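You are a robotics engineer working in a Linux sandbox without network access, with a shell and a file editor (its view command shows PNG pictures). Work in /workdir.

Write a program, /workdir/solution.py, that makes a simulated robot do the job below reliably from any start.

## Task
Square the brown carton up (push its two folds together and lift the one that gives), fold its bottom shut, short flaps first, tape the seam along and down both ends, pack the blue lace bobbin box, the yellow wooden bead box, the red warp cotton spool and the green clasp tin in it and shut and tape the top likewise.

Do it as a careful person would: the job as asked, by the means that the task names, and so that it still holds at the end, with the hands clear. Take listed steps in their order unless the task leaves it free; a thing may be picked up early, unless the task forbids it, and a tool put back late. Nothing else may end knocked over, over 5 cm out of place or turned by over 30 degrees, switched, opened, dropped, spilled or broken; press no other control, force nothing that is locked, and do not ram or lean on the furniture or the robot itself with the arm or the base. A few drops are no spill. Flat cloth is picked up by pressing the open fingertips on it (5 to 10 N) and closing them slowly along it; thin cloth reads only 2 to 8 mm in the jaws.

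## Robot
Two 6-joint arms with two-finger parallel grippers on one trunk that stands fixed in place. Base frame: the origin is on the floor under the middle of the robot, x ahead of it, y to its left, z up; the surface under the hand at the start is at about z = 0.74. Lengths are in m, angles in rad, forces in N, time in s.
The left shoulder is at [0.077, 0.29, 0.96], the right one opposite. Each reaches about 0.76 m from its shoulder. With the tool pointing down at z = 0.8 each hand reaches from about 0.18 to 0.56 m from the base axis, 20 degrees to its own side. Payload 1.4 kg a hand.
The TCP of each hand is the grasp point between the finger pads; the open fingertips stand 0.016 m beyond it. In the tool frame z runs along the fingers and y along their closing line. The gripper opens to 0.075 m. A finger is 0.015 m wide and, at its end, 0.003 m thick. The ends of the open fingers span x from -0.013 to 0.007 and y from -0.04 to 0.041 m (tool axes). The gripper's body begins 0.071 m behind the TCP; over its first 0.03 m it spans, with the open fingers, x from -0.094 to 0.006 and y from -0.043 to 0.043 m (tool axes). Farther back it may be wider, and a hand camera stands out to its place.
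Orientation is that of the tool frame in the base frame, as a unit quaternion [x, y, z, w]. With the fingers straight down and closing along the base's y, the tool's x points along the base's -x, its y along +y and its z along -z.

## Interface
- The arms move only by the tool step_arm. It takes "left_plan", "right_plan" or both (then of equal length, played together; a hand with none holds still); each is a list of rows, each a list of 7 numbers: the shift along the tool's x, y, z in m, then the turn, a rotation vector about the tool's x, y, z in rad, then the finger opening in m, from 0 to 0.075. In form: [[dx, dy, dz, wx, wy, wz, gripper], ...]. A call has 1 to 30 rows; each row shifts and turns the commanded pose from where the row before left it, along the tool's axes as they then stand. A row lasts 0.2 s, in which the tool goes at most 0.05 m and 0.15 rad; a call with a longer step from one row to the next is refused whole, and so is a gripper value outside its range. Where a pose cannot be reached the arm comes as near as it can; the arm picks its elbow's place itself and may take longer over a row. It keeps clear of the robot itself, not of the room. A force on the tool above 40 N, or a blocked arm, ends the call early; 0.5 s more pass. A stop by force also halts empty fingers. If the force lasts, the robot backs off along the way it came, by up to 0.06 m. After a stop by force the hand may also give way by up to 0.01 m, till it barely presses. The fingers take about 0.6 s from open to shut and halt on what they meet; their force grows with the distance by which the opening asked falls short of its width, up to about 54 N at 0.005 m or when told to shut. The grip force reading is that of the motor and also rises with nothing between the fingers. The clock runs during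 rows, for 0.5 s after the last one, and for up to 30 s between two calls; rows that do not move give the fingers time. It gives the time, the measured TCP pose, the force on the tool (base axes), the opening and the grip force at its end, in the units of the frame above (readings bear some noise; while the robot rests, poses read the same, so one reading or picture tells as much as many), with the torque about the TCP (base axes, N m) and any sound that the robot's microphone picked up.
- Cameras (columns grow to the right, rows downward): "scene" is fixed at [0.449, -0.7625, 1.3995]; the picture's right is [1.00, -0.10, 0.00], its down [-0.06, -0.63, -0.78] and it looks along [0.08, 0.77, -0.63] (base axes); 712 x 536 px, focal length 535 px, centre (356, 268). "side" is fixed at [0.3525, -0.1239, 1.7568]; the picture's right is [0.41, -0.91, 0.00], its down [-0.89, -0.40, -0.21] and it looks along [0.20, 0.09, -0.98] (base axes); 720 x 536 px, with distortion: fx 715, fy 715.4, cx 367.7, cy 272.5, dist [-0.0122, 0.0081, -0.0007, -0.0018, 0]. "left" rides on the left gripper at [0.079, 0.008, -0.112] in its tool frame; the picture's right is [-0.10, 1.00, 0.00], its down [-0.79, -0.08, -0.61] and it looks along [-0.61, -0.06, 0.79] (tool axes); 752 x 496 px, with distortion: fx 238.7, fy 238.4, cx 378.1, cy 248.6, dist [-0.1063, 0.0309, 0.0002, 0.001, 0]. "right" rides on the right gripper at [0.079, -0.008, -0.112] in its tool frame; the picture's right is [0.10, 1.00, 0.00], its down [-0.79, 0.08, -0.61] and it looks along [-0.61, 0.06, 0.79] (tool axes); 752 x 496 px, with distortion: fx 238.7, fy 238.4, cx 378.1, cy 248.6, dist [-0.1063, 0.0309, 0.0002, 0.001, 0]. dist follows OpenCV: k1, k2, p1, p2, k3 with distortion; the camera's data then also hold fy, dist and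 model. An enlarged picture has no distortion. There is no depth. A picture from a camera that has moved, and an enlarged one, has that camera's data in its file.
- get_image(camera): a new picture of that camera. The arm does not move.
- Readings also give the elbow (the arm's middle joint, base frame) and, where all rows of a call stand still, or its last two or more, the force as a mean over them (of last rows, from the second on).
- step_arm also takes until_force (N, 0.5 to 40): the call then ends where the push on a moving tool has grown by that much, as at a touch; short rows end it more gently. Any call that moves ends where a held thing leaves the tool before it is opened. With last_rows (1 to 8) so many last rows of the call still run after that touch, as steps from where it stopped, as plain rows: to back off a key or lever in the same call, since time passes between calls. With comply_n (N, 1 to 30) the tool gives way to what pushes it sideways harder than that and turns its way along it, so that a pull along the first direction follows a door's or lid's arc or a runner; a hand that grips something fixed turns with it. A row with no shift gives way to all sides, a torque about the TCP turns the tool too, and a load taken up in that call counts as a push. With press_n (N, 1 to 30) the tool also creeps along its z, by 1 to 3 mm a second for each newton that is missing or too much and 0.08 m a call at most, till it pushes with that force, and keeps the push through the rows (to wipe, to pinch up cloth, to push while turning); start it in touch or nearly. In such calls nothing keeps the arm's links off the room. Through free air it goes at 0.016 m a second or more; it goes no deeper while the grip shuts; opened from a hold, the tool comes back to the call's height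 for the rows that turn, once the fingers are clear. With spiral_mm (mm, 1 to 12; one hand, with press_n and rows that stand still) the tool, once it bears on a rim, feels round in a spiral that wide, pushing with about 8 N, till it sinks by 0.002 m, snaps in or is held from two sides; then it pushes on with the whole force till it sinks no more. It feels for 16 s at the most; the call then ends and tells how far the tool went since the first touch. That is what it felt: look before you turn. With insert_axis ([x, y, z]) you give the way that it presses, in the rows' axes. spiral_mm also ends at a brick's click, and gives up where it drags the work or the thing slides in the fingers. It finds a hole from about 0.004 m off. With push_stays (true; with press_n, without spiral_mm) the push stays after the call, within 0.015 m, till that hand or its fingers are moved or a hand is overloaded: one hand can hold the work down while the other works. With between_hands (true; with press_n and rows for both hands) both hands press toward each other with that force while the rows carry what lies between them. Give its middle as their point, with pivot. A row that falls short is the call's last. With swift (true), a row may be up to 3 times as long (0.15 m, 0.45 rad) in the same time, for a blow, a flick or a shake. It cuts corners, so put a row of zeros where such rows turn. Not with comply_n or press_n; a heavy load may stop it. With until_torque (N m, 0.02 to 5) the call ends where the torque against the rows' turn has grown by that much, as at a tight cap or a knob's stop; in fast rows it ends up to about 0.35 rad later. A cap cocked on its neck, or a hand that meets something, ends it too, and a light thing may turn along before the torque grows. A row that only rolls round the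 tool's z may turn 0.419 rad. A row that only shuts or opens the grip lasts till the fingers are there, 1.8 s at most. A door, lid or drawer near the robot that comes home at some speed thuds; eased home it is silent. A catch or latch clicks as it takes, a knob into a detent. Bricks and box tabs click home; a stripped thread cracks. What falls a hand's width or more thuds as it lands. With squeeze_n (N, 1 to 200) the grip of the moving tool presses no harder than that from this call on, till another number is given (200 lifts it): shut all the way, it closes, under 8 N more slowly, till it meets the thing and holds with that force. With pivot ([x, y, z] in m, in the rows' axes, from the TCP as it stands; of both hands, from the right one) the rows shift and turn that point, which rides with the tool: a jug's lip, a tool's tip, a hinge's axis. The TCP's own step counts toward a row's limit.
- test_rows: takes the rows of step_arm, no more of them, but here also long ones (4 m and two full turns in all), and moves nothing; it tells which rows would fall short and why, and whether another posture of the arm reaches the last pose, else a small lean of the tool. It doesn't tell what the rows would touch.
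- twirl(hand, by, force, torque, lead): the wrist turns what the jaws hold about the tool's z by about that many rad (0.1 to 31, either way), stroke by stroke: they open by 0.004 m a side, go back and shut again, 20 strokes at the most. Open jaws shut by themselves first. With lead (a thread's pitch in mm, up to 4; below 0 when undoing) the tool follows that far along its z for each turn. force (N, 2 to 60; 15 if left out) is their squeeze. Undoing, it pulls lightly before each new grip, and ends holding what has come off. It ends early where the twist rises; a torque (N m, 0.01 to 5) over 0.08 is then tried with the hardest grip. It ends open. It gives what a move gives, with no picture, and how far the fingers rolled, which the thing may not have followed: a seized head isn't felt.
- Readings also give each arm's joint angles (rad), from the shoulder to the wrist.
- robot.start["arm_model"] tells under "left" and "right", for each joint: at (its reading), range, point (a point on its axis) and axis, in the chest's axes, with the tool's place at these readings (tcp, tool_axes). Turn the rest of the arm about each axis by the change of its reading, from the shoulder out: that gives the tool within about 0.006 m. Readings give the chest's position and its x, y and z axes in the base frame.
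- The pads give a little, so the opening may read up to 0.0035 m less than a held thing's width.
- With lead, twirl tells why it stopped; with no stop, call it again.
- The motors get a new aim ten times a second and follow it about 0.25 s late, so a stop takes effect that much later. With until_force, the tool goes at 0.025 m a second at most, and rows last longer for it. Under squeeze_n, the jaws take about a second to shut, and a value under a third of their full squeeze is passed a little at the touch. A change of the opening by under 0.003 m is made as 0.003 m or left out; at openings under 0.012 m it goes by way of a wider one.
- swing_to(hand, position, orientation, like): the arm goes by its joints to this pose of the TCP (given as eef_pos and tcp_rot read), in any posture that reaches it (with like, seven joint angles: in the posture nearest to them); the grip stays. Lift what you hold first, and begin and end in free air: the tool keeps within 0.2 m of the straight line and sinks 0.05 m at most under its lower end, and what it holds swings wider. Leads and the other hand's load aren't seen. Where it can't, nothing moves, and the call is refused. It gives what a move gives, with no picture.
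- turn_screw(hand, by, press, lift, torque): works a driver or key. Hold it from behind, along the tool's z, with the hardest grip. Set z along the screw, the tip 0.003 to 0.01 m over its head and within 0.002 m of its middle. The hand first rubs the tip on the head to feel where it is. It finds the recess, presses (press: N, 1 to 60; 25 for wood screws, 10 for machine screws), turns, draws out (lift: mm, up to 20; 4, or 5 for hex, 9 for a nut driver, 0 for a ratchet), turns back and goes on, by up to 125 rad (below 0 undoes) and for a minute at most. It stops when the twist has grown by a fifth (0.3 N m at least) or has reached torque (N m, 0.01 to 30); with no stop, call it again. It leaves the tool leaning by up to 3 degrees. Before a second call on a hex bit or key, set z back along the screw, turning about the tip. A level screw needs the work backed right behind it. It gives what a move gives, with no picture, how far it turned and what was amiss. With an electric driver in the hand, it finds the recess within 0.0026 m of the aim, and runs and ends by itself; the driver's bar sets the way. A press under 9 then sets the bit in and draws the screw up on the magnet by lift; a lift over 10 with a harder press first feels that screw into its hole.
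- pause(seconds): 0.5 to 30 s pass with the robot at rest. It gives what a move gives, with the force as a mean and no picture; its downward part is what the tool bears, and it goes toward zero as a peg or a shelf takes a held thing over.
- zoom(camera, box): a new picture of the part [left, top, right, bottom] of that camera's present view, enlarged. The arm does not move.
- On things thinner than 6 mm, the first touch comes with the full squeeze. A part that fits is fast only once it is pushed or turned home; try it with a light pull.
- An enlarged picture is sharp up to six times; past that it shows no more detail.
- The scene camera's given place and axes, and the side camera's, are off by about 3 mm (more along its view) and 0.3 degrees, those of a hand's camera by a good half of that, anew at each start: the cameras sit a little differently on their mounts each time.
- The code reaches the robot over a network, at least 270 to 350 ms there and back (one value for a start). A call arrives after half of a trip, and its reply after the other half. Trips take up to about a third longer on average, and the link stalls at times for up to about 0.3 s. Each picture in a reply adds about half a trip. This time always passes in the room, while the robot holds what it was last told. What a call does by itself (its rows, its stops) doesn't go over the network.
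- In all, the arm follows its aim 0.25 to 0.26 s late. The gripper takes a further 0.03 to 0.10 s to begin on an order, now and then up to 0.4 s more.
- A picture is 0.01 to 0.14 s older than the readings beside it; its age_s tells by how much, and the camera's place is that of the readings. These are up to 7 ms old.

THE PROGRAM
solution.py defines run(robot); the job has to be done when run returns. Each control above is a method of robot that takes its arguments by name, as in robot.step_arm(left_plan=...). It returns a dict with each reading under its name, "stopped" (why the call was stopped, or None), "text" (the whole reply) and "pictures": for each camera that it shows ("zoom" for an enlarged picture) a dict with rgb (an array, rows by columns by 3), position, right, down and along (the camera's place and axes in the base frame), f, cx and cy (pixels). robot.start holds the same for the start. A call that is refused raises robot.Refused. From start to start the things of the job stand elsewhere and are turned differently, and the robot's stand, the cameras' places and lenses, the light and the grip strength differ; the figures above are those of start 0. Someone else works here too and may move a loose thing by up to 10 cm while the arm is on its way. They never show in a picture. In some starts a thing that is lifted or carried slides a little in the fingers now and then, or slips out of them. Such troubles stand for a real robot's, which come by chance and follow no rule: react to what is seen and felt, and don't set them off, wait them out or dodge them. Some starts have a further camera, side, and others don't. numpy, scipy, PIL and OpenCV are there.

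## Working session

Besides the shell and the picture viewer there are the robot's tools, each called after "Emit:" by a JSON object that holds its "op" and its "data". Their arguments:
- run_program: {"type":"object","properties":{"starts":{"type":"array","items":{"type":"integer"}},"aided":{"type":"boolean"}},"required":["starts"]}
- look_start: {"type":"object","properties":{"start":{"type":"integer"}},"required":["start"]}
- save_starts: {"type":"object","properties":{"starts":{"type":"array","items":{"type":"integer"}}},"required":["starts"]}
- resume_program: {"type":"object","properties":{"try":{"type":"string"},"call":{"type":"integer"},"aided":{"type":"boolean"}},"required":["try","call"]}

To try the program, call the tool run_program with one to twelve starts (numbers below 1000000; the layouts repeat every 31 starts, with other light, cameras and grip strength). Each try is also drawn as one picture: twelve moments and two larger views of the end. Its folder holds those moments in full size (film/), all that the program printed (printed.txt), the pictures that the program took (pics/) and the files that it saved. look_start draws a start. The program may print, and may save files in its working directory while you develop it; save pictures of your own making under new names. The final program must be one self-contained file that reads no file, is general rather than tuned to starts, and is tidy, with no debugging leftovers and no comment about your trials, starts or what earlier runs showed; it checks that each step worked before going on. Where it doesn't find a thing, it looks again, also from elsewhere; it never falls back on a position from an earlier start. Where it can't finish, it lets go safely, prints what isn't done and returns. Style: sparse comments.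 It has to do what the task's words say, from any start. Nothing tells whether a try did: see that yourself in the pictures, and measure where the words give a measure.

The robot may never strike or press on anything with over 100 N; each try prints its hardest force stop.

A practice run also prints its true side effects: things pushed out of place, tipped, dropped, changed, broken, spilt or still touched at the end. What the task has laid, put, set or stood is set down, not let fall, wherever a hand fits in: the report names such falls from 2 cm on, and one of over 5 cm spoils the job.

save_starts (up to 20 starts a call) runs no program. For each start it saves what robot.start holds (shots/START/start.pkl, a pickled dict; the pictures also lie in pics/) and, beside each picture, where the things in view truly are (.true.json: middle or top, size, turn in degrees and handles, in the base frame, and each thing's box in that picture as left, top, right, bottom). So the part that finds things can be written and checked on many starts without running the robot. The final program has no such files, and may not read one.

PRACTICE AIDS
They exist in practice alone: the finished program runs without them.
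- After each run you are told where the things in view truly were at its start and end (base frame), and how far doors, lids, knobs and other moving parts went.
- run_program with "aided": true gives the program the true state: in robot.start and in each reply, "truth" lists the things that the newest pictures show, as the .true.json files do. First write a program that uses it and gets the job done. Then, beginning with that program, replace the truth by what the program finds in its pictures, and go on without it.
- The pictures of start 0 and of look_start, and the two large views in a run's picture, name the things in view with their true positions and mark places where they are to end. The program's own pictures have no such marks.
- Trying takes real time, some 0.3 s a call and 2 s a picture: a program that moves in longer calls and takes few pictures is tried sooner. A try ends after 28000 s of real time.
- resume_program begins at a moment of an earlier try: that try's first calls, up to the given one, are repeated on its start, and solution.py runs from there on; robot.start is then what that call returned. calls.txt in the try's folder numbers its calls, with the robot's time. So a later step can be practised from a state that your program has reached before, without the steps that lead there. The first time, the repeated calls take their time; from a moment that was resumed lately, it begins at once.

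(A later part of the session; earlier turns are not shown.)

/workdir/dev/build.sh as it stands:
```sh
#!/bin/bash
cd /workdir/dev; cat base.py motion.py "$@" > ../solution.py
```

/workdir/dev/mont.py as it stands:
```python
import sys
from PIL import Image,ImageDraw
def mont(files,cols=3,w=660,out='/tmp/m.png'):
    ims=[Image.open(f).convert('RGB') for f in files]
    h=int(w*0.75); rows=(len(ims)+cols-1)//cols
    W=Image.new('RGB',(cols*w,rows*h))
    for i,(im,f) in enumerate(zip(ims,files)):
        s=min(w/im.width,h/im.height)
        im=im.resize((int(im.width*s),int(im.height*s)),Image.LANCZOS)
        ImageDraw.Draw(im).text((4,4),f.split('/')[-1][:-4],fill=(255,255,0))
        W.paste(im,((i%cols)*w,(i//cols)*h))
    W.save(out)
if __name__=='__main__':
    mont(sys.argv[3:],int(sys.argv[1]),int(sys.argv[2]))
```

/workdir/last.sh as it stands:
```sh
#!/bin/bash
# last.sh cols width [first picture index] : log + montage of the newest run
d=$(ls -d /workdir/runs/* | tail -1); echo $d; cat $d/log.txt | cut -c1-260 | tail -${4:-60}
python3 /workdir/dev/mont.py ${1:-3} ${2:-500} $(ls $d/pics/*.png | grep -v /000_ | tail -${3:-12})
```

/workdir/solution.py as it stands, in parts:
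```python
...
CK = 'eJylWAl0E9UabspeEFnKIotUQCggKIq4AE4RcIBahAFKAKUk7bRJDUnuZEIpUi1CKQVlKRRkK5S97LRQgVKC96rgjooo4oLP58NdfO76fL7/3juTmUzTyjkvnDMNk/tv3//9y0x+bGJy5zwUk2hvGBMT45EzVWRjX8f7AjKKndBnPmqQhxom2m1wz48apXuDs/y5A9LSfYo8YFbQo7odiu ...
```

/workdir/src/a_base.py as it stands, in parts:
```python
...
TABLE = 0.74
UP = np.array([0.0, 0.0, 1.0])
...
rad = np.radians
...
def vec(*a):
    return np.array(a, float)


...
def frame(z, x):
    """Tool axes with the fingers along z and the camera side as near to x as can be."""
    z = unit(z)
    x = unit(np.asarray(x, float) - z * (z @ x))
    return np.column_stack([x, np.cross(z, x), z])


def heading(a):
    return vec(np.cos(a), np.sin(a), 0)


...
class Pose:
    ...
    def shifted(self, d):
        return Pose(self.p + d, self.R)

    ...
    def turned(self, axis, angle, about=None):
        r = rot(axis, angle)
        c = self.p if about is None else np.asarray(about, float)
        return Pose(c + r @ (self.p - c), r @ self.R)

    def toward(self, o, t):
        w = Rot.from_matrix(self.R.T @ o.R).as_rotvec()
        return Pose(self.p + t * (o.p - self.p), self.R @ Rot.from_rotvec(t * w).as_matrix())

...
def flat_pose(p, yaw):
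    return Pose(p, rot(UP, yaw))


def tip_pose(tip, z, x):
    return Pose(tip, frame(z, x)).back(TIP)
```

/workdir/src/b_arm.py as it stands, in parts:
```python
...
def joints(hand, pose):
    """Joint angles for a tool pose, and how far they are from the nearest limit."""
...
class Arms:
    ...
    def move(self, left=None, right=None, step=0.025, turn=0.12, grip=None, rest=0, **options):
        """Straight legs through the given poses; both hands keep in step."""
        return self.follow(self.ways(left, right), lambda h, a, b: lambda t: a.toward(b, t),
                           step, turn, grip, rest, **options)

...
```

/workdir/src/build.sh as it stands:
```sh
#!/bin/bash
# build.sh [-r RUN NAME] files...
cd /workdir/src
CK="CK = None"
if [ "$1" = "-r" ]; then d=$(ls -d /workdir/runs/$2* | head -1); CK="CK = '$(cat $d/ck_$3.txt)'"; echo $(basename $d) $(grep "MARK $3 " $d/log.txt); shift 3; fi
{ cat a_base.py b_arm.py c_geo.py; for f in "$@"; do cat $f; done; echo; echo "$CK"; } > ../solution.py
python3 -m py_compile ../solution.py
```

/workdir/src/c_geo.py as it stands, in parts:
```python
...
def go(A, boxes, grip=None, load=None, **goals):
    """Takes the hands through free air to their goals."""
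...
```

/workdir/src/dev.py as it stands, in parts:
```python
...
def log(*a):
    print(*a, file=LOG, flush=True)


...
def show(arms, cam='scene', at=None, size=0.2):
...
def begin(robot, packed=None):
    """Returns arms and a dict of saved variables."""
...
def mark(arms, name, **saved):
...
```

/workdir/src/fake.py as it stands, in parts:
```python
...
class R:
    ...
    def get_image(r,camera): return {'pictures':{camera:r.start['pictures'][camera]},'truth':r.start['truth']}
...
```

Emit:
{"op": "resume_program", "data": {"try": "028_start24", "call": 27, "aided": true}}

```text
start 24: the program ran to its end; ended at 95 s after 12 calls; force stops 0; side effects: carton back is still touched; picture: runs/030_start24/film.png
truly, at the start (base frame, m): brown carton middle [0.395, -0.1, 0.741], turned -90.0 degrees; blue lace bobbin box middle [0.352, 0.221, 0.754], turned -176.0 degrees; brown carton inside top [0.35, -0.1, 0.813], turned -90.0 degrees; yellow wooden bead box middle [0.601, 0.135, 0.758], turned -154.0 degrees; red warp cotton spool middle [0.259, 0.109, 0.761], turned -59.0 degrees; green clasp tin middle [0.489, 0.201, 0.757], turned -168.0 degrees; brown carton left bottom flap middle [0.313, -0.07, 0.747], turned to 0.0 degrees (shut 90.0, open 0.0); brown carton front bottom flap middle [0.31, -0.1, 0.741], turned to 0.0 degrees (shut 90.0, open 0.0); brown carton left wall middle [0.395, -0.07, 0.747], turned to 2.0 degrees (shut 90.0, open 0.0); brown carton back bottom flap middle [0.309, -0.24, 0.75], turned to 0.0 degrees (shut 90.0, open 0.0); brown carton back wall middle [0.395, -0.24, 0.75], turned to 178.0 degrees (shut 90.0, open 0.0); brown carton left top flap middle [0.477, -0.07, 0.747], turned to 0.0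 degrees (shut 90.0, open 0.0); brown carton front top flap middle [0.48, -0.1, 0.741], turned to 0.0 degrees (shut 90.0, open 0.0); brown carton back top flap middle [0.48, -0.24, 0.75], turned to 0.0 degrees (shut 90.0, open 0.0); red tape gun middle [0.414, -0.486, 0.769], turned 10.0 degrees; door lever middle [0.089, 0.522, 1.021], turned to -0.0 degrees (shut 0.0, open 40.0)
truly, at the end (base frame, m): brown carton middle [0.415, -0.214, 0.741], turned -93.0 degrees; blue lace bobbin box middle [0.352, 0.221, 0.754], turned -176.0 degrees; brown carton inside top [0.37, -0.211, 0.813], turned -93.0 degrees; yellow wooden bead box middle [0.601, 0.135, 0.758], turned -154.0 degrees; red warp cotton spool middle [0.259, 0.109, 0.761], turned -59.0 degrees; green clasp tin middle [0.489, 0.201, 0.757], turned -168.0 degrees; brown carton back wall middle [0.419, -0.123, 0.851], turned to 49.5 degrees (shut 90.0, open 0.0); brown carton back bottom flap middle [0.334, -0.118, 0.851], turned to 0.0 degrees (shut 90.0, open 0.0); brown carton right wall middle [0.412, -0.269, 0.797], turned to 130.5 degrees (shut 90.0, open 0.0); brown carton back top flap middle [0.505, -0.127, 0.851], turned to 0.0 degrees (shut 90.0, open 0.0); brown carton left wall middle [0.422, -0.067, 0.795], turned to 130.5 degrees (shut 90.0, open 0.0); brown carton left top flap middle [0.504, -0.071, 0.795], turned to -0.0 degrees (shut 90.0, open 0.0); brown carton right bottom flap middle [0.33, -0.265, 0.797], turned to 0.0 degrees (shut 90.0, open 0.0); brown carton right top flap middle [0.494, -0.273, 0.797], turned to 0.0 degrees (shut 90.0, open 0.0); brown carton front bottom flap middle [0.329, -0.209, 0.742], turned to 0.2 degrees (shut 90.0, open 0.0); brown carton left bottom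 flap middle [0.34, -0.063, 0.795], turned to -0.0 degrees (shut 90.0, open 0.0)
truly, parts that move: brown carton left bottom flap turns from 90 (shut) to 0 (open) degrees: 0 at the start, 0 to 0 on the way, -0 at the end; brown carton front bottom flap turns from 90 (shut) to 0 (open) degrees: 0 at the start, 0 to 0.2 on the way, 0.2 at the end; brown carton left wall turns from 90 (shut) to 0 (open) degrees: 2 at the start, 2 to 135 on the way, 130.5 at the end; brown carton back bottom flap turns from 90 (shut) to 0 (open) degrees: 0 at the start, 0 to 0 on the way, 0 at the end; brown carton back wall turns from 90 (shut) to 0 (open) degrees: 178 at the start, 45 to 178 on the way, 49.5 at the end; brown carton left top flap turns from 90 (shut) to 0 (open) degrees: 0 at the start, 0 to 0 on the way, -0 at the end; brown carton front top flap turns from 90 (shut) to 0 (open) degrees: 0 at the start, 0 to 0.2 on the way, 0.1 at the end; brown carton back top flap turns from 90 (shut) to 0 (open) degrees: 0 at the start, 0 to 0 on the way, 0 at the end
```

```bash
cd /workdir; ./last.sh 3 450 9 60
```

```text
/workdir/runs/030_start24
left clamp 4.908917839628783 (52, 30)
right clamp 11.284712486700654 (46, 30)
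   route left 2 0.002
   route right 1 0.004
#28 t78 l [423 73 823] e[-1 0 -0|-0 -0 -1] F[-0 1 2] o35.1 
#28 t78 r [435 -243 823] e[1 -1 -1|-1 -0 -0] F[1 -0 -0] o35.1 
#29 t80 l [422 47 823] e[-2 -0 0|-0 -0 -0] F[0 0 0] o35.1 
#29 t80 r [432 -216 825] e[-1 1 1|0 -0 0] F[-0 -1 1] o35.1 
#30 t81 l [425 34 824] e[-0 2 1|-0 -0 0] F[-1 2 2] o35.1 
#30 t81 r [433 -202 824] e[1 -0 1|-0 -0 -0] F[1 -2 2] o35.1 
   PIC31 bb=0 bt=0 bw=89 fb=0 ft=0 lb=-0 lt=-0 lw=91 rb=0 rt=-0 rw=91 carton[0.438, -0.085, 0.741] -89.0 0
#32 t83 r [433 -202 824] e[1 -0 0|-0 -0 -0] F[-1 -3 2] o35.1 
== MARK clamp call 32
#33 t88 l [444 -20 873] e[-6 -54 -0|-0 -0 -0] F[-6 2 2] o35.1 
#33 t88 r [415 -140 876] e[5 56 2|0 -0 0] F[-5 -0 1] o35.1 
   PIC34 bb=0 bt=0 bw=45 fb=0 lb=-0 lt=-0 lw=135 rb=0 rt=-0 rw=135 carton[0.415, -0.209, 0.741] -93.0 0
#35 t91 l [453 29 872] e[-6 -54 -2|0 1 -0] F[-3 0 0] o35.1 
#35 t91 r [407 -187 879] e[6 59 4|1 -0 -0] F[-3 3 2] o35.1 
   PIC38 bb=0 bt=0 bw=50 fb=0 lb=-0 lt=-0 lw=130 rb=0 rt=-0 rw=130 carton[0.415, -0.214, 0.741] -93.0 0
#39 t94 r [407 -187 880] e[-0 1 1|0 0 0] F[1 0 2] o35.1 
== MARK stood call 39
```

View /tmp/m.png

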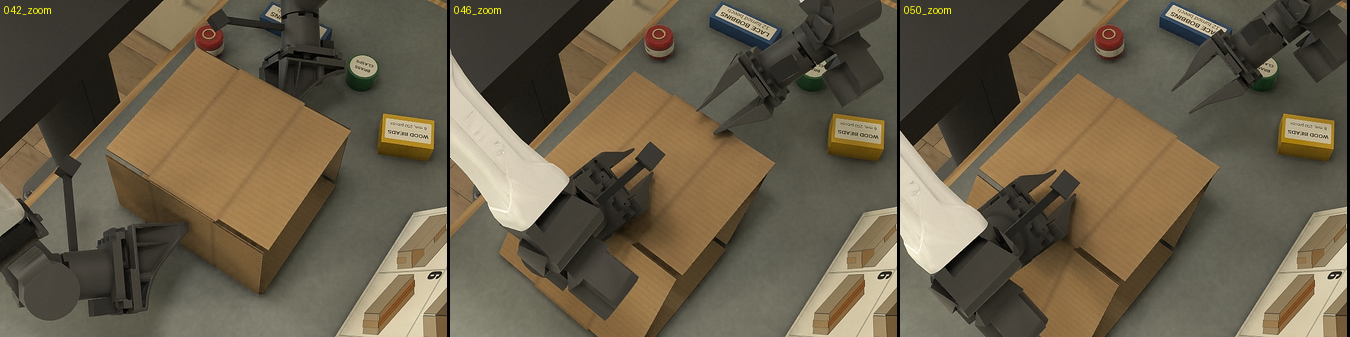

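```bash
cd /workdir/src; cat > x_t.py <<'E'
def run(robot):
    A, S = begin(robot, CK)
    a = flat_pose((0.438, -0.085, TABLE + 0.073), rad(2))
    box = [(a, (0.125, 0.11, 0.075))]
    go(A, box, left=Pose((0.3, 0.3, 0.98), frame((0.4, 0, -1), (-1, 0, 0))))
    def pinch(depth, pitch, side, slant=rad(10)):
        z = heading(slant)
        g = tip_pose((-0.12 + depth, 0.03, 0.0715), z, side * np.cross(UP, z))
        return g.turned((0, 1, 0), rad(pitch), (-0.12, 0, 0.0715))
    for side in (1, -1):
        for p in (20, 30, 40):
            log(side, p, [np.round(np.degrees(joints('right', a * pinch(d, p, side).shifted(s))[0])) for d, s in ((0.03, 0), (0.03, vec(-0.05, 0, 0)))])
    g = a * pinch(0.028, 35, 1)
    go(A, box, right=g.shifted((-0.05, 0, 0.0)), grip={'right': 0.07})
    A.move(right=g.shifted((0.008, 0, 0)), step=0.015)
    show(A, at=a.p, size=0.25)
    A.robot.get_image(camera='right')
    A.move(right=g.shifted((0.012, 0, 0.025)), step=0.008, grip={'right': 0}, rest=3)
    show(A, at=a.p, size=0.25)
    A.robot.get_image(camera='right')
    A.move(right=g.shifted((0.03, 0, 0.1)), step=0.02)
    show(A, at=a.p, size=0.25)
    A.robot.get_image(camera='right')
    P = g.shifted((0.1, -0.05, 0.14)).turned((0, 1, 0), rad(45))
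    A.move(right=[P.toward(A.cmd['right'], 0.5).shifted(0.02 * UP), P], step=0.02)
    show(A, at=a.p, size=0.25)
    A.robot.get_image(camera='right')
    mark(A, 'hang')
E
./build.sh -r 028 square dev.py x_t.py; python3 fake.py 24; grep -E "route|array" /tmp/fake/log.txt
```

```text
028_start24 == MARK square call 27
   !!MARGIN right -5.1 row 29 [ 64. -27. 168. -24. 131. 123.]
   !!MARGIN right -9.5 row 1 [ 60.  -8. 165. -22. 127. 127.]
   !!MARGIN right -6.3 row 0 [ 57.  -6. 164. -25. 124. 124.]
   !!MARGIN right 1.0 row 0 [ 47.  -1. 159. -29. 117. 117.]
== MARK hang call 43
#43 t19 r [427 -112 1017] e[-0 0 0|0 0 -0] F[0 -1 -0] o0.0 ['']
   route left 1 0.1
1 20 [array([ 52.,  17., 168., -69., 127., 109.]), array([ 64.,  11., 173., -64., 138., 117.])]
1 30 [array([ 50.,   4., 163., -42., 121., 116.]), array([ 61.,  -4., 168., -34., 130., 124.])]
1 40 [array([ 47.,  -2., 157., -21., 114., 120.]), array([ 58., -10., 163., -14., 122., 129.])]
-1 20 [array([ 66.,  20., 151., -50., 139., -62.]), array([ 76.,  15., 154., -40., 148., -52.])]
-1 30 [array([ 64.,  12., 147., -27., 132., -53.]), array([ 74.,   8., 149., -18., 139., -43.])]
-1 40 [array([ 61.,   8., 141.,  -9., 124., -48.]), array([ 71.,   4., 144.,  -3., 130., -39.])]
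   route right 2 0.004
```

```bash
cd /workdir; ls; ls src; wc -l src/*.py; cat src/build.sh; cat last.sh
```

```text
__pycache__
dev
last.sh
pics
runs
shots
solution.py
src
st.py
start0
a_base.py
b_arm.py
build.sh
c_geo.py
dev.py
fake.py
lib.py
x_box.py
x_clamp.py
x_gun1.py
x_gun2.py
x_pinch.py
x_sq.py
x_sq2.py
x_t.py
   97 src/a_base.py
  174 src/b_arm.py
   90 src/c_geo.py
  125 src/dev.py
   33 src/fake.py
    5 src/lib.py
   95 src/x_box.py
   57 src/x_clamp.py
   49 src/x_gun1.py
   37 src/x_gun2.py
   95 src/x_pinch.py
   58 src/x_sq.py
   63 src/x_sq2.py
   28 src/x_t.py
 1006 total
#!/bin/bash
# build.sh [-r RUN NAME] files...
cd /workdir/src
CK="CK = None"
if [ "$1" = "-r" ]; then d=$(ls -d /workdir/runs/$2* | head -1); CK="CK = '$(cat $d/ck_$3.txt)'"; echo $(basename $d) $(grep "MARK $3 " $d/log.txt); shift 3; fi
{ cat a_base.py b_arm.py c_geo.py; for f in "$@"; do cat $f; done; echo; echo "$CK"; } > ../solution.py
python3 -m py_compile ../solution.py
#!/bin/bash
# last.sh cols width [first picture index] : log + montage of the newest run
d=$(ls -d /workdir/runs/* | tail -1); echo $d; cat $d/log.txt | cut -c1-260 | tail -${4:-60}
python3 /workdir/dev/mont.py ${1:-3} ${2:-500} $(ls $d/pics/*.png | grep -v /000_ | tail -${3:-12})
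```

```bash
cd /workdir/src; cat a_base.py b_arm.py c_geo.py dev.py
```

```text
import numpy as np
import cv2
from scipy.spatial.transform import Rotation as Rot

TABLE = 0.74
UP = np.array([0.0, 0.0, 1.0])
HANDS = ('left', 'right')
OPEN = 0.075
TIP = 0.016
rad = np.radians


class Trouble(Exception):
    pass


def vec(*a):
    return np.array(a, float)


def unit(v):
    v = np.asarray(v, float)
    return v / np.linalg.norm(v)


def rot(axis, angle):
    return Rot.from_rotvec(unit(axis) * angle).as_matrix()


def frame(z, x):
    """Tool axes with the fingers along z and the camera side as near to x as can be."""
    z = unit(z)
    x = unit(np.asarray(x, float) - z * (z @ x))
    return np.column_stack([x, np.cross(z, x), z])


def heading(a):
    return vec(np.cos(a), np.sin(a), 0)


def bearing(v):
    return np.arctan2(v[1], v[0])


def wrap(a, period=2 * np.pi):
    return (a + period / 2) % period - period / 2


def mix(a, b, angle):
    return np.cos(angle) * a + np.sin(angle) * b


class Pose:
    def __init__(self, p, R):
        self.p = np.array(p, float)
        self.R = np.array(R, float)

    def __mul__(self, o):
        return Pose(self.p + self.R @ o.p, self.R @ o.R)

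    def __call__(self, x):
        return np.asarray(x, float) @ self.R.T + self.p

    def inv(self):
        return Pose(-self.R.T @ self.p, self.R.T)

    def shifted(self, d):
        return Pose(self.p + d, self.R)

    def back(self, d):
        return Pose(self.p - d * self.R[:, 2], self.R)

    def turned(self, axis, angle, about=None):
        r = rot(axis, angle)
        c = self.p if about is None else np.asarray(about, float)
        return Pose(c + r @ (self.p - c), r @ self.R)

    def toward(self, o, t):
        w = Rot.from_matrix(self.R.T @ o.R).as_rotvec()
        return Pose(self.p + t * (o.p - self.p), self.R @ Rot.from_rotvec(t * w).as_matrix())

    def gap(self, o):
        return np.linalg.norm(o.p - self.p), Rot.from_matrix(self.R.T @ o.R).magnitude()

    @property
    def yaw(self):
        return bearing(self.R[:, 0])


def flat_pose(p, yaw):
    return Pose(p, rot(UP, yaw))


def tip_pose(tip, z, x):
    return Pose(tip, frame(z, x)).back(TIP)


# ---------------------------------------------------------------- arms

SIDE = {'left': -1, 'right': 1}
UPPER, FORE, CRANK = 0.264, np.hypot(0.245, 0.06), np.arctan2(0.06, 0.245)
LINK, REACH, OFFSET = 0.074, 0.1663, 0.044
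LOW = vec(-2.583, -1.536, 0.035, -1.536, 0.035, -2.059)
HIGH = vec(3.019, 2.059, 3.054, 1.536, 3.107, 2.059)
STIFFNESS = vec(320, 320, 320, 18, 12, 10)
LEVEL = np.array([[0, 0, 1], [0, 1, 0], [-1, 0, 0.0]])


def shoulder(hand):
    return vec(0.06, -0.3 * SIDE[hand], 0.96)


def rot_y(a):
    c, s = np.cos(a), np.sin(a)
    return np.array([[c, 0, s], [0, 1, 0], [-s, 0, c]])


def rot_z(a):
    c, s = np.cos(a), np.sin(a)
    return np.array([[c, -s, 0], [s, c, 0], [0, 0, 1]])


def joints(hand, pose):
    """Joint angles for a tool pose, and how far they are from the nearest limit."""
    s = SIDE[hand]
    w = pose((-OFFSET, 0, -REACH)) - shoulder(hand)
    azimuth = bearing(w)
    local = rot_z(-azimuth) @ pose.R
    z = local[:, 2]
    yaw = np.arcsin(np.clip(z[1], -1, 1))
    pitch = wrap(np.arctan2(-z[2], z[0]) - 1) + 1
    roll = bearing(((rot_y(pitch) @ rot_z(yaw) @ LEVEL).T @ local)[:, 0])
    a, b = np.hypot(w[0], w[1]) - 0.02 - LINK * np.cos(pitch), w[2] + LINK * np.sin(pitch)
    d = np.hypot(a, b)
    bend = np.arccos(np.clip((d * d - UPPER ** 2 - FORE ** 2) / (2 * UPPER * FORE), -1, 1))
    lean = np.arctan2(a, b) - np.arctan2(FORE * np.sin(bend), UPPER + FORE * np.cos(bend))
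    q = vec(s * azimuth, lean, bend + CRANK, pitch - lean - bend - CRANK + np.pi / 2, np.pi / 2 - s * yaw, s * roll)
    return q, min((q - LOW).min(), (HIGH - q).min(), 10 * (UPPER + FORE - d))


def chain(hand, q):
    """Elbow, pitch joint, wrist and tool pose for joint angles."""
    s = SIDE[hand]
    pitch = q[1] + q[2] + q[3] - np.pi / 2
    out = heading(s * q[0])
    elbow = shoulder(hand) + 0.02 * out + UPPER * mix(UP, out, q[1])
    knuckle = elbow + FORE * mix(UP, out, q[1] + q[2] - CRANK)
    wrist = knuckle + LINK * mix(out, -UP, pitch)
    R = rot_z(s * q[0]) @ rot_y(pitch) @ rot_z(s * (np.pi / 2 - q[4])) @ LEVEL @ rot_z(s * q[5])
    return elbow, knuckle, wrist, Pose(wrist + R @ (OFFSET, 0, REACH), R)


def tool(hand, q):
    return chain(hand, q)[3]


def margin(hand, poses):
    return min(joints(hand, p)[1] for p in poses)


def eased(hand, pose):
    """The pose, pitched as little as it takes to lie well within reach."""
    across = np.cross(UP, pose.p - shoulder(hand))
    options = [pose.turned(across, rad(a)) for a in sorted(range(-60, 61, 3), key=abs)]
    return max(options, key=lambda p: min(joints(hand, p)[1], rad(6)))


def leaning(hand, pose, force, at=None):
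    """The command under which the soft arm, held at pose, pushes with force at a point."""
    q = joints(hand, pose)[0]
    local = pose.inv()(pose((0, 0, TIP)) if at is None else at)
    here = tool(hand, q)(local)
    torque = vec(*[(tool(hand, q + 1e-4 * e)(local) - here) @ force / 1e-4 for e in np.eye(6)])
    return tool(hand, q + torque / STIFFNESS)


class Arms:
    def __init__(self, robot):
        self.robot = robot
        self.state = robot.start
        self.cmd = {h: self.read(h) for h in HANDS}
        self.grip = {h: OPEN for h in HANDS}

    def read(self, hand):
        return Pose(self.state[hand + '_eef_pos'], Rot.from_quat(self.state[hand + '_tcp_rot']).as_matrix())

    def force(self, hand):
        return np.array(self.state[hand + '_ft_force'])

    def opening(self, hand):
        return self.state[hand + '_opening']

    def send(self, track, **options):
        plans = {}
        for h, poses in track.items():
            steps = [a.inv() * b for a, b in zip([self.cmd[h]] + poses, poses)]
            plans[h + '_plan'] = [[*map(float, s.p), *map(float, Rot.from_matrix(s.R).as_rotvec()), float(self.grip[h])]
                                  for s in steps]
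            self.cmd[h] = poses[-1]
        self.state = self.robot.step_arm(**plans, **options)
        stopped = self.state['stopped'] or ('out of reach' in self.state['text'] and 'out of reach')
        if stopped:
            for h in track:
                self.cmd[h] = self.read(h)
        return stopped

    def follow(self, ways, between, step, turn, grip, rest, **options):
        self.grip.update(grip or {})
        for h in grip or {}:
            ways.setdefault(h, [self.cmd[h]])
        track = {h: [self.cmd[h]] for h in ways}
        for k in range(max(map(len, ways.values()))):
            legs = {h: between(h, track[h][-1], w[min(k, len(w) - 1)]) for h, w in ways.items()}
            n = 1
            while True:
                rows = {h: [leg(i / n) for i in range(n + 1)] for h, leg in legs.items()}
                worst = max(max(d / step, a / turn) for r in rows.values() for d, a in map(Pose.gap, r, r[1:]))
                if worst <= 1.0001:
                    break
                n = max(n + 1, int(n * worst))
            for h in ways:
                track[h] += rows[h][1:]
        track = {h: t[1:] + t[-1:] * rest for h, t in track.items()}
        for i in range(0, max(map(len, track.values())), 30):
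            stopped = self.send({h: t[i:i + 30] for h, t in track.items()}, **options)
            if stopped:
                return stopped
        return None

    @staticmethod
    def ways(left, right):
        return {h: [w] if isinstance(w, Pose) else list(w) for h, w in zip(HANDS, (left, right)) if w is not None}

    def move(self, left=None, right=None, step=0.025, turn=0.12, grip=None, rest=0, **options):
        """Straight legs through the given poses; both hands keep in step."""
        return self.follow(self.ways(left, right), lambda h, a, b: lambda t: a.toward(b, t),
                           step, turn, grip, rest, **options)

    def travel(self, left=None, right=None, step=0.048, turn=0.145, grip=None, rest=0, **options):
        """Like move, with each leg even in the joint angles."""
        def between(h, a, b):
            qa, qb = joints(h, a)[0], joints(h, b)[0]
            return lambda t: a if t == 0 else b if t == 1 else tool(h, qa + t * (qb - qa))
        return self.follow(self.ways(left, right), between, step, turn, grip, rest, **options)

    def reset(self, hand):
        """In free air: makes the robot's commanded pose a known one again."""
        pose = self.read(hand)
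        self.state = self.robot.swing_to(hand=hand, position=pose.p.tolist(),
                                         orientation=Rot.from_matrix(pose.R).as_quat().tolist(),
                                         like=list(self.state[hand + '_joint angles']))
        self.cmd[hand] = pose

    def feel(self, **poses):
        """Lowers fingertips from just above poses until they bear; gives the height errors found."""
        self.move(**{h: p.shifted(0.008 * UP) for h, p in poses.items()}, step=0.02)
        found = {}
        for depth in np.arange(0.002, 0.025, 0.005):
            todo = {h: p.shifted(-depth * UP) for h, p in poses.items() if h not in found}
            self.move(**todo, rest=1)
            for h in todo:
                if self.read(h).p[2] - todo[h].p[2] > 0.0055:
                    found[h] = self.read(h).p[2] - poses[h].p[2]
            if len(found) == len(poses):
                return found
        raise Trouble('a fingertip found nothing to stand on')

    def jaws(self, rest=2, **grip):
        return self.move(grip=grip, rest=rest)




# ---------------------------------------------------------------- room for the hands

def hand_balls(opening=0.0):
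    """The hand as balls (x, y, z, radius) in the tool frame."""
    balls = []
    for s in (-1, 1):
        y = s * opening / 2
        balls += [(x, y + s * r, z, r) for z, r, xs in ((0.013, 0.002, (0.005, -0.011)), (-0.005, 0.004, (0.003, -0.013)),
                                                        (-0.025, 0.006, (0.001, -0.022)), (-0.045, 0.007, (0, -0.02, -0.04)),
                                                        (-0.063, 0.008, (-0.001, -0.035, -0.07))) for x in xs]
        balls += [(x, s * 0.031, -0.085, 0.013) for x in (-0.006, -0.044, -0.082)]
    balls += [(x, 0, -0.085, 0.013) for x in (-0.006, -0.082)]
    balls += [(-0.044, 0, z, 0.033) for z in (-0.115, -0.14)] + [(-0.044, 0, -0.17, 0.045)]
    balls += [(0.079, 0, -0.112, 0.02), (0.05, 0, -0.12, 0.008), (0.025, 0, -0.127, 0.008), (0, 0, -0.133, 0.008)]
    return np.array(balls)


def placed(pose, balls):
    return np.column_stack([pose(balls[:, :3]), balls[:, 3]])


def arm_balls(hand, pose, opening=0.0):
    elbow, knuckle, wrist, _ = chain(hand, joints(hand, pose)[0])
    links = [(*(knuckle + t * (elbow - knuckle)), 0.042) for t in np.linspace(0, 1, 5)] + [(*(knuckle + wrist) / 2, 0.045)]
    return np.vstack([placed(pose, hand_balls(opening)), links])


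def clear_of_box(balls, pose, half):
    d = np.abs(pose.inv()(balls[:, :3])) - half
    return (np.linalg.norm(np.maximum(d, 0), axis=1) + np.minimum(d.max(axis=1), 0) - balls[:, 3]).min()


def clear_of_balls(a, b):
    return (np.linalg.norm(a[:, None, :3] - b[None, :, :3], axis=2) - a[:, None, 3] - b[None, :, 3]).min()


def clear_of_room(balls, boxes):
    return min([(balls[:, 2] - balls[:, 3]).min() - TABLE] + [clear_of_box(balls, *b) for b in boxes])


def route(hand, start, goal, boxes, other, opening, load=None):
    """Poses to pass on the way, even in the joint angles, that keep clear of the boxes and the other arm."""
    def room(pose):
        balls = arm_balls(hand, pose, opening)
        if load is not None:
            balls = np.vstack([balls, placed(pose, load)])
        return min(clear_of_room(balls, boxes), clear_of_balls(balls, other))

    ends = [(p.p, room(p)) for p in (start, goal)]

    def worst(way):
        q = [joints(hand, p)[0] for p in [start] + way]
        found = 1.0
        for a, b in zip(q, q[1:]):
            for t in np.linspace(0, 1, 3 + int(np.abs(b - a).max() / 0.12))[1:]:
                pose = tool(hand, a + t * (b - a))
                need = min([0.035] + [c + 0.25 * np.linalg.norm(pose.p - p) - 0.004 for p, c in ends])
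                found = min(found, room(pose) - need)
        return found

    def lifted(pose, up, home):
        return eased(hand, pose.shifted(up * UP + home * unit((shoulder(hand) - pose.p) * (1, 1, 0))))

    options = [[goal]]
    for up, home in (0.05, 0), (0.1, 0), (0.15, 0.03), (0.2, 0.06), (0.1, 0.1), (0.25, 0.1):
        top = max(start.p[2], goal.p[2]) + up - 0.05
        a, b = [lifted(p, max(top - p.p[2], up / 2), home) for p in (start, goal)]
        middle = lifted(tool(hand, (joints(hand, start)[0] + joints(hand, goal)[0]) / 2), up, home)
        options += [w for w in ([middle, goal], [a, goal], [b, goal], [a, b, goal], [a, middle, b, goal]) if margin(hand, w[:-1]) > 0]
    best, most = None, -1.0
    for way in options:
        found = worst(way)
        if found > most:
            best, most = way, found
        if most >= 0:
            break
    return best, most


def go(A, boxes, grip=None, load=None, **goals):
    """Takes the hands through free air to their goals."""
    ways = {}
    for h, goal in goals.items():
        other = HANDS[1 - HANDS.index(h)]
        balls = np.vstack([arm_balls(other, p, A.grip[other]) for p in (A.cmd[other], goals.get(other, A.cmd[other]))])
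        ways[h], room = route(h, A.cmd[h], goal, boxes, balls, max(A.grip[h], (grip or {}).get(h, 0)), load)
        log('   route', h, len(ways[h]), round(room, 3))
    return A.travel(**ways, grip=grip)
# ---- dev only
import pickle, base64, zlib
np.set_printoptions(precision=4, suppress=True, linewidth=200)
LOG = open('log.txt', 'w')
REC = []


def log(*a):
    print(*a, file=LOG, flush=True)


class Proxy:
    def __init__(self, robot, n=0):
        self._r = robot
        self.n = n
        self.start = robot.start
        self.Refused = robot.Refused
        self.truth = {}; self.now = {}
        self._take(robot.start)

    def _take(self, r):
        t = r.get('truth')
        if t:
            t = t['things'] if isinstance(t, dict) else t
            self.now = {x['name']: x for x in t}
            self.truth.update(self.now)

    def __getattr__(self, name):
        f = getattr(self._r, name)
        def call(**kw):
            r = f(**kw)
            self.n += 1
            self._take(r)
            return r
        return call


_send = Arms.send


def send(self, track, **options):
    for h, t in track.items():
        m = margin(h, t)
        if m < 0.03:
            k = int(np.argmin([joints(h, p)[1] for p in t]))
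            log('   !!MARGIN', h, round(np.degrees(m), 1), 'row', k, np.round(np.degrees(joints(h, t[k])[0])))
    aim = {h: t[-1] for h, t in track.items()}
    stopped = _send(self, track, **options)
    REC.append((self.robot.n, {h: (c.p, c.R) for h, c in self.cmd.items()}, {k: v for k, v in self.state.items() if k != 'pictures'}))
    extra = [l[:110] for l in self.state['text'].split('\n') if not l.startswith(('time', 'left_', 'right_', 'chest', 'stops so')) and 'joints allow' not in l]
    for h in track:
        m = self.read(h)
        i = lambda v: ' '.join(f'{x:.0f}' for x in v)
        log(f"#{self.robot.n} t{self.state['time']:.0f} {h[0]} [{i(m.p * 1000)}] e[{i((m.p - aim[h].p) * 1000)}|"
            f"{i(np.degrees(Rot.from_matrix(m.R @ aim[h].R.T).as_rotvec()))}] F[{i(self.force(h))}] o{self.opening(h) * 1000:.1f}", extra or '')
        extra = None
    return stopped


Arms.send = send


def show(arms, cam='scene', at=None, size=0.2):
    r = arms.robot
    if at is not None:
        c = CAMS[cam]
        q = np.array([c['right'], c['down'], c['along']]) @ (np.asarray(at) - c['position'])
        x, y, w = c['cx'] + c['f'] * q[0] / q[2], c['cy'] + c['f'] * q[1] / q[2], c['f'] * size / q[2]
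        H, W = c['shape']
        x, y = np.clip(x, w, W - w), np.clip(y, 0.75 * w, H - 0.75 * w)
        r.zoom(camera=cam, box=[int(x - w), int(y - 0.75 * w), int(x + w), int(y + 0.75 * w)])
    else:
        r.get_image(camera=cam)
    th = getattr(r, 'now', {})
    short = lambda n: ''.join(w[0] for w in n.split()[2:4])
    log(f'   PIC{r.n}', ' '.join(f"{short(n)}={t['now']:.0f}" for n, t in sorted(th.items()) if 'now' in t and 'carton' in n),
        *[f"{n[-6:]}{t['centre']} {t.get('yaw', '')} {t.get('tilt', '')}" for n, t in sorted(th.items()) if n in ('brown carton', 'red tape gun')])
    return th


CAMS = {}


def begin(robot, packed=None):
    """Returns arms and a dict of saved variables."""
    if packed is None:
        arms = Arms(Proxy(robot))
        for k, c in robot.start['pictures'].items():
            CAMS[k] = {**{a: b for a, b in c.items() if a != 'rgb'}, 'shape': c['rgb'].shape[:2]}
        return arms, {}
    n, cmd, grip, cams, truth, saved = loads(zlib.decompress(base64.b64decode(packed)))
    arms = Arms(Proxy(robot, n))
    arms.cmd, arms.grip = cmd, grip
    arms.robot.truth = truth
    CAMS.update(cams)
    return arms, saved


def dumps(x):
    import io
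    class P(pickle.Pickler):
        def persistent_id(self, o):
            if isinstance(o, type) and globals().get(o.__name__) is o:
                return o.__name__
    f = io.BytesIO(); P(f, protocol=2).dump(x)
    return f.getvalue()


def loads(b):
    import io
    class U(pickle.Unpickler):
        def persistent_load(self, name):
            return globals()[name]
    return U(io.BytesIO(b)).load()


def mark(arms, name, **saved):
    if not REC or REC[-1][0] != arms.robot.n:
        arms.move(right=arms.cmd['right'])
    data = (arms.robot.n, arms.cmd, arms.grip, CAMS, arms.robot.truth, saved)
    open(f'ck_{name}.txt', 'w').write(base64.b64encode(zlib.compress(dumps(data))).decode())
    pickle.dump(REC, open('rec.pkl', 'wb'))
    log(f'== MARK {name} call {arms.robot.n}')
```

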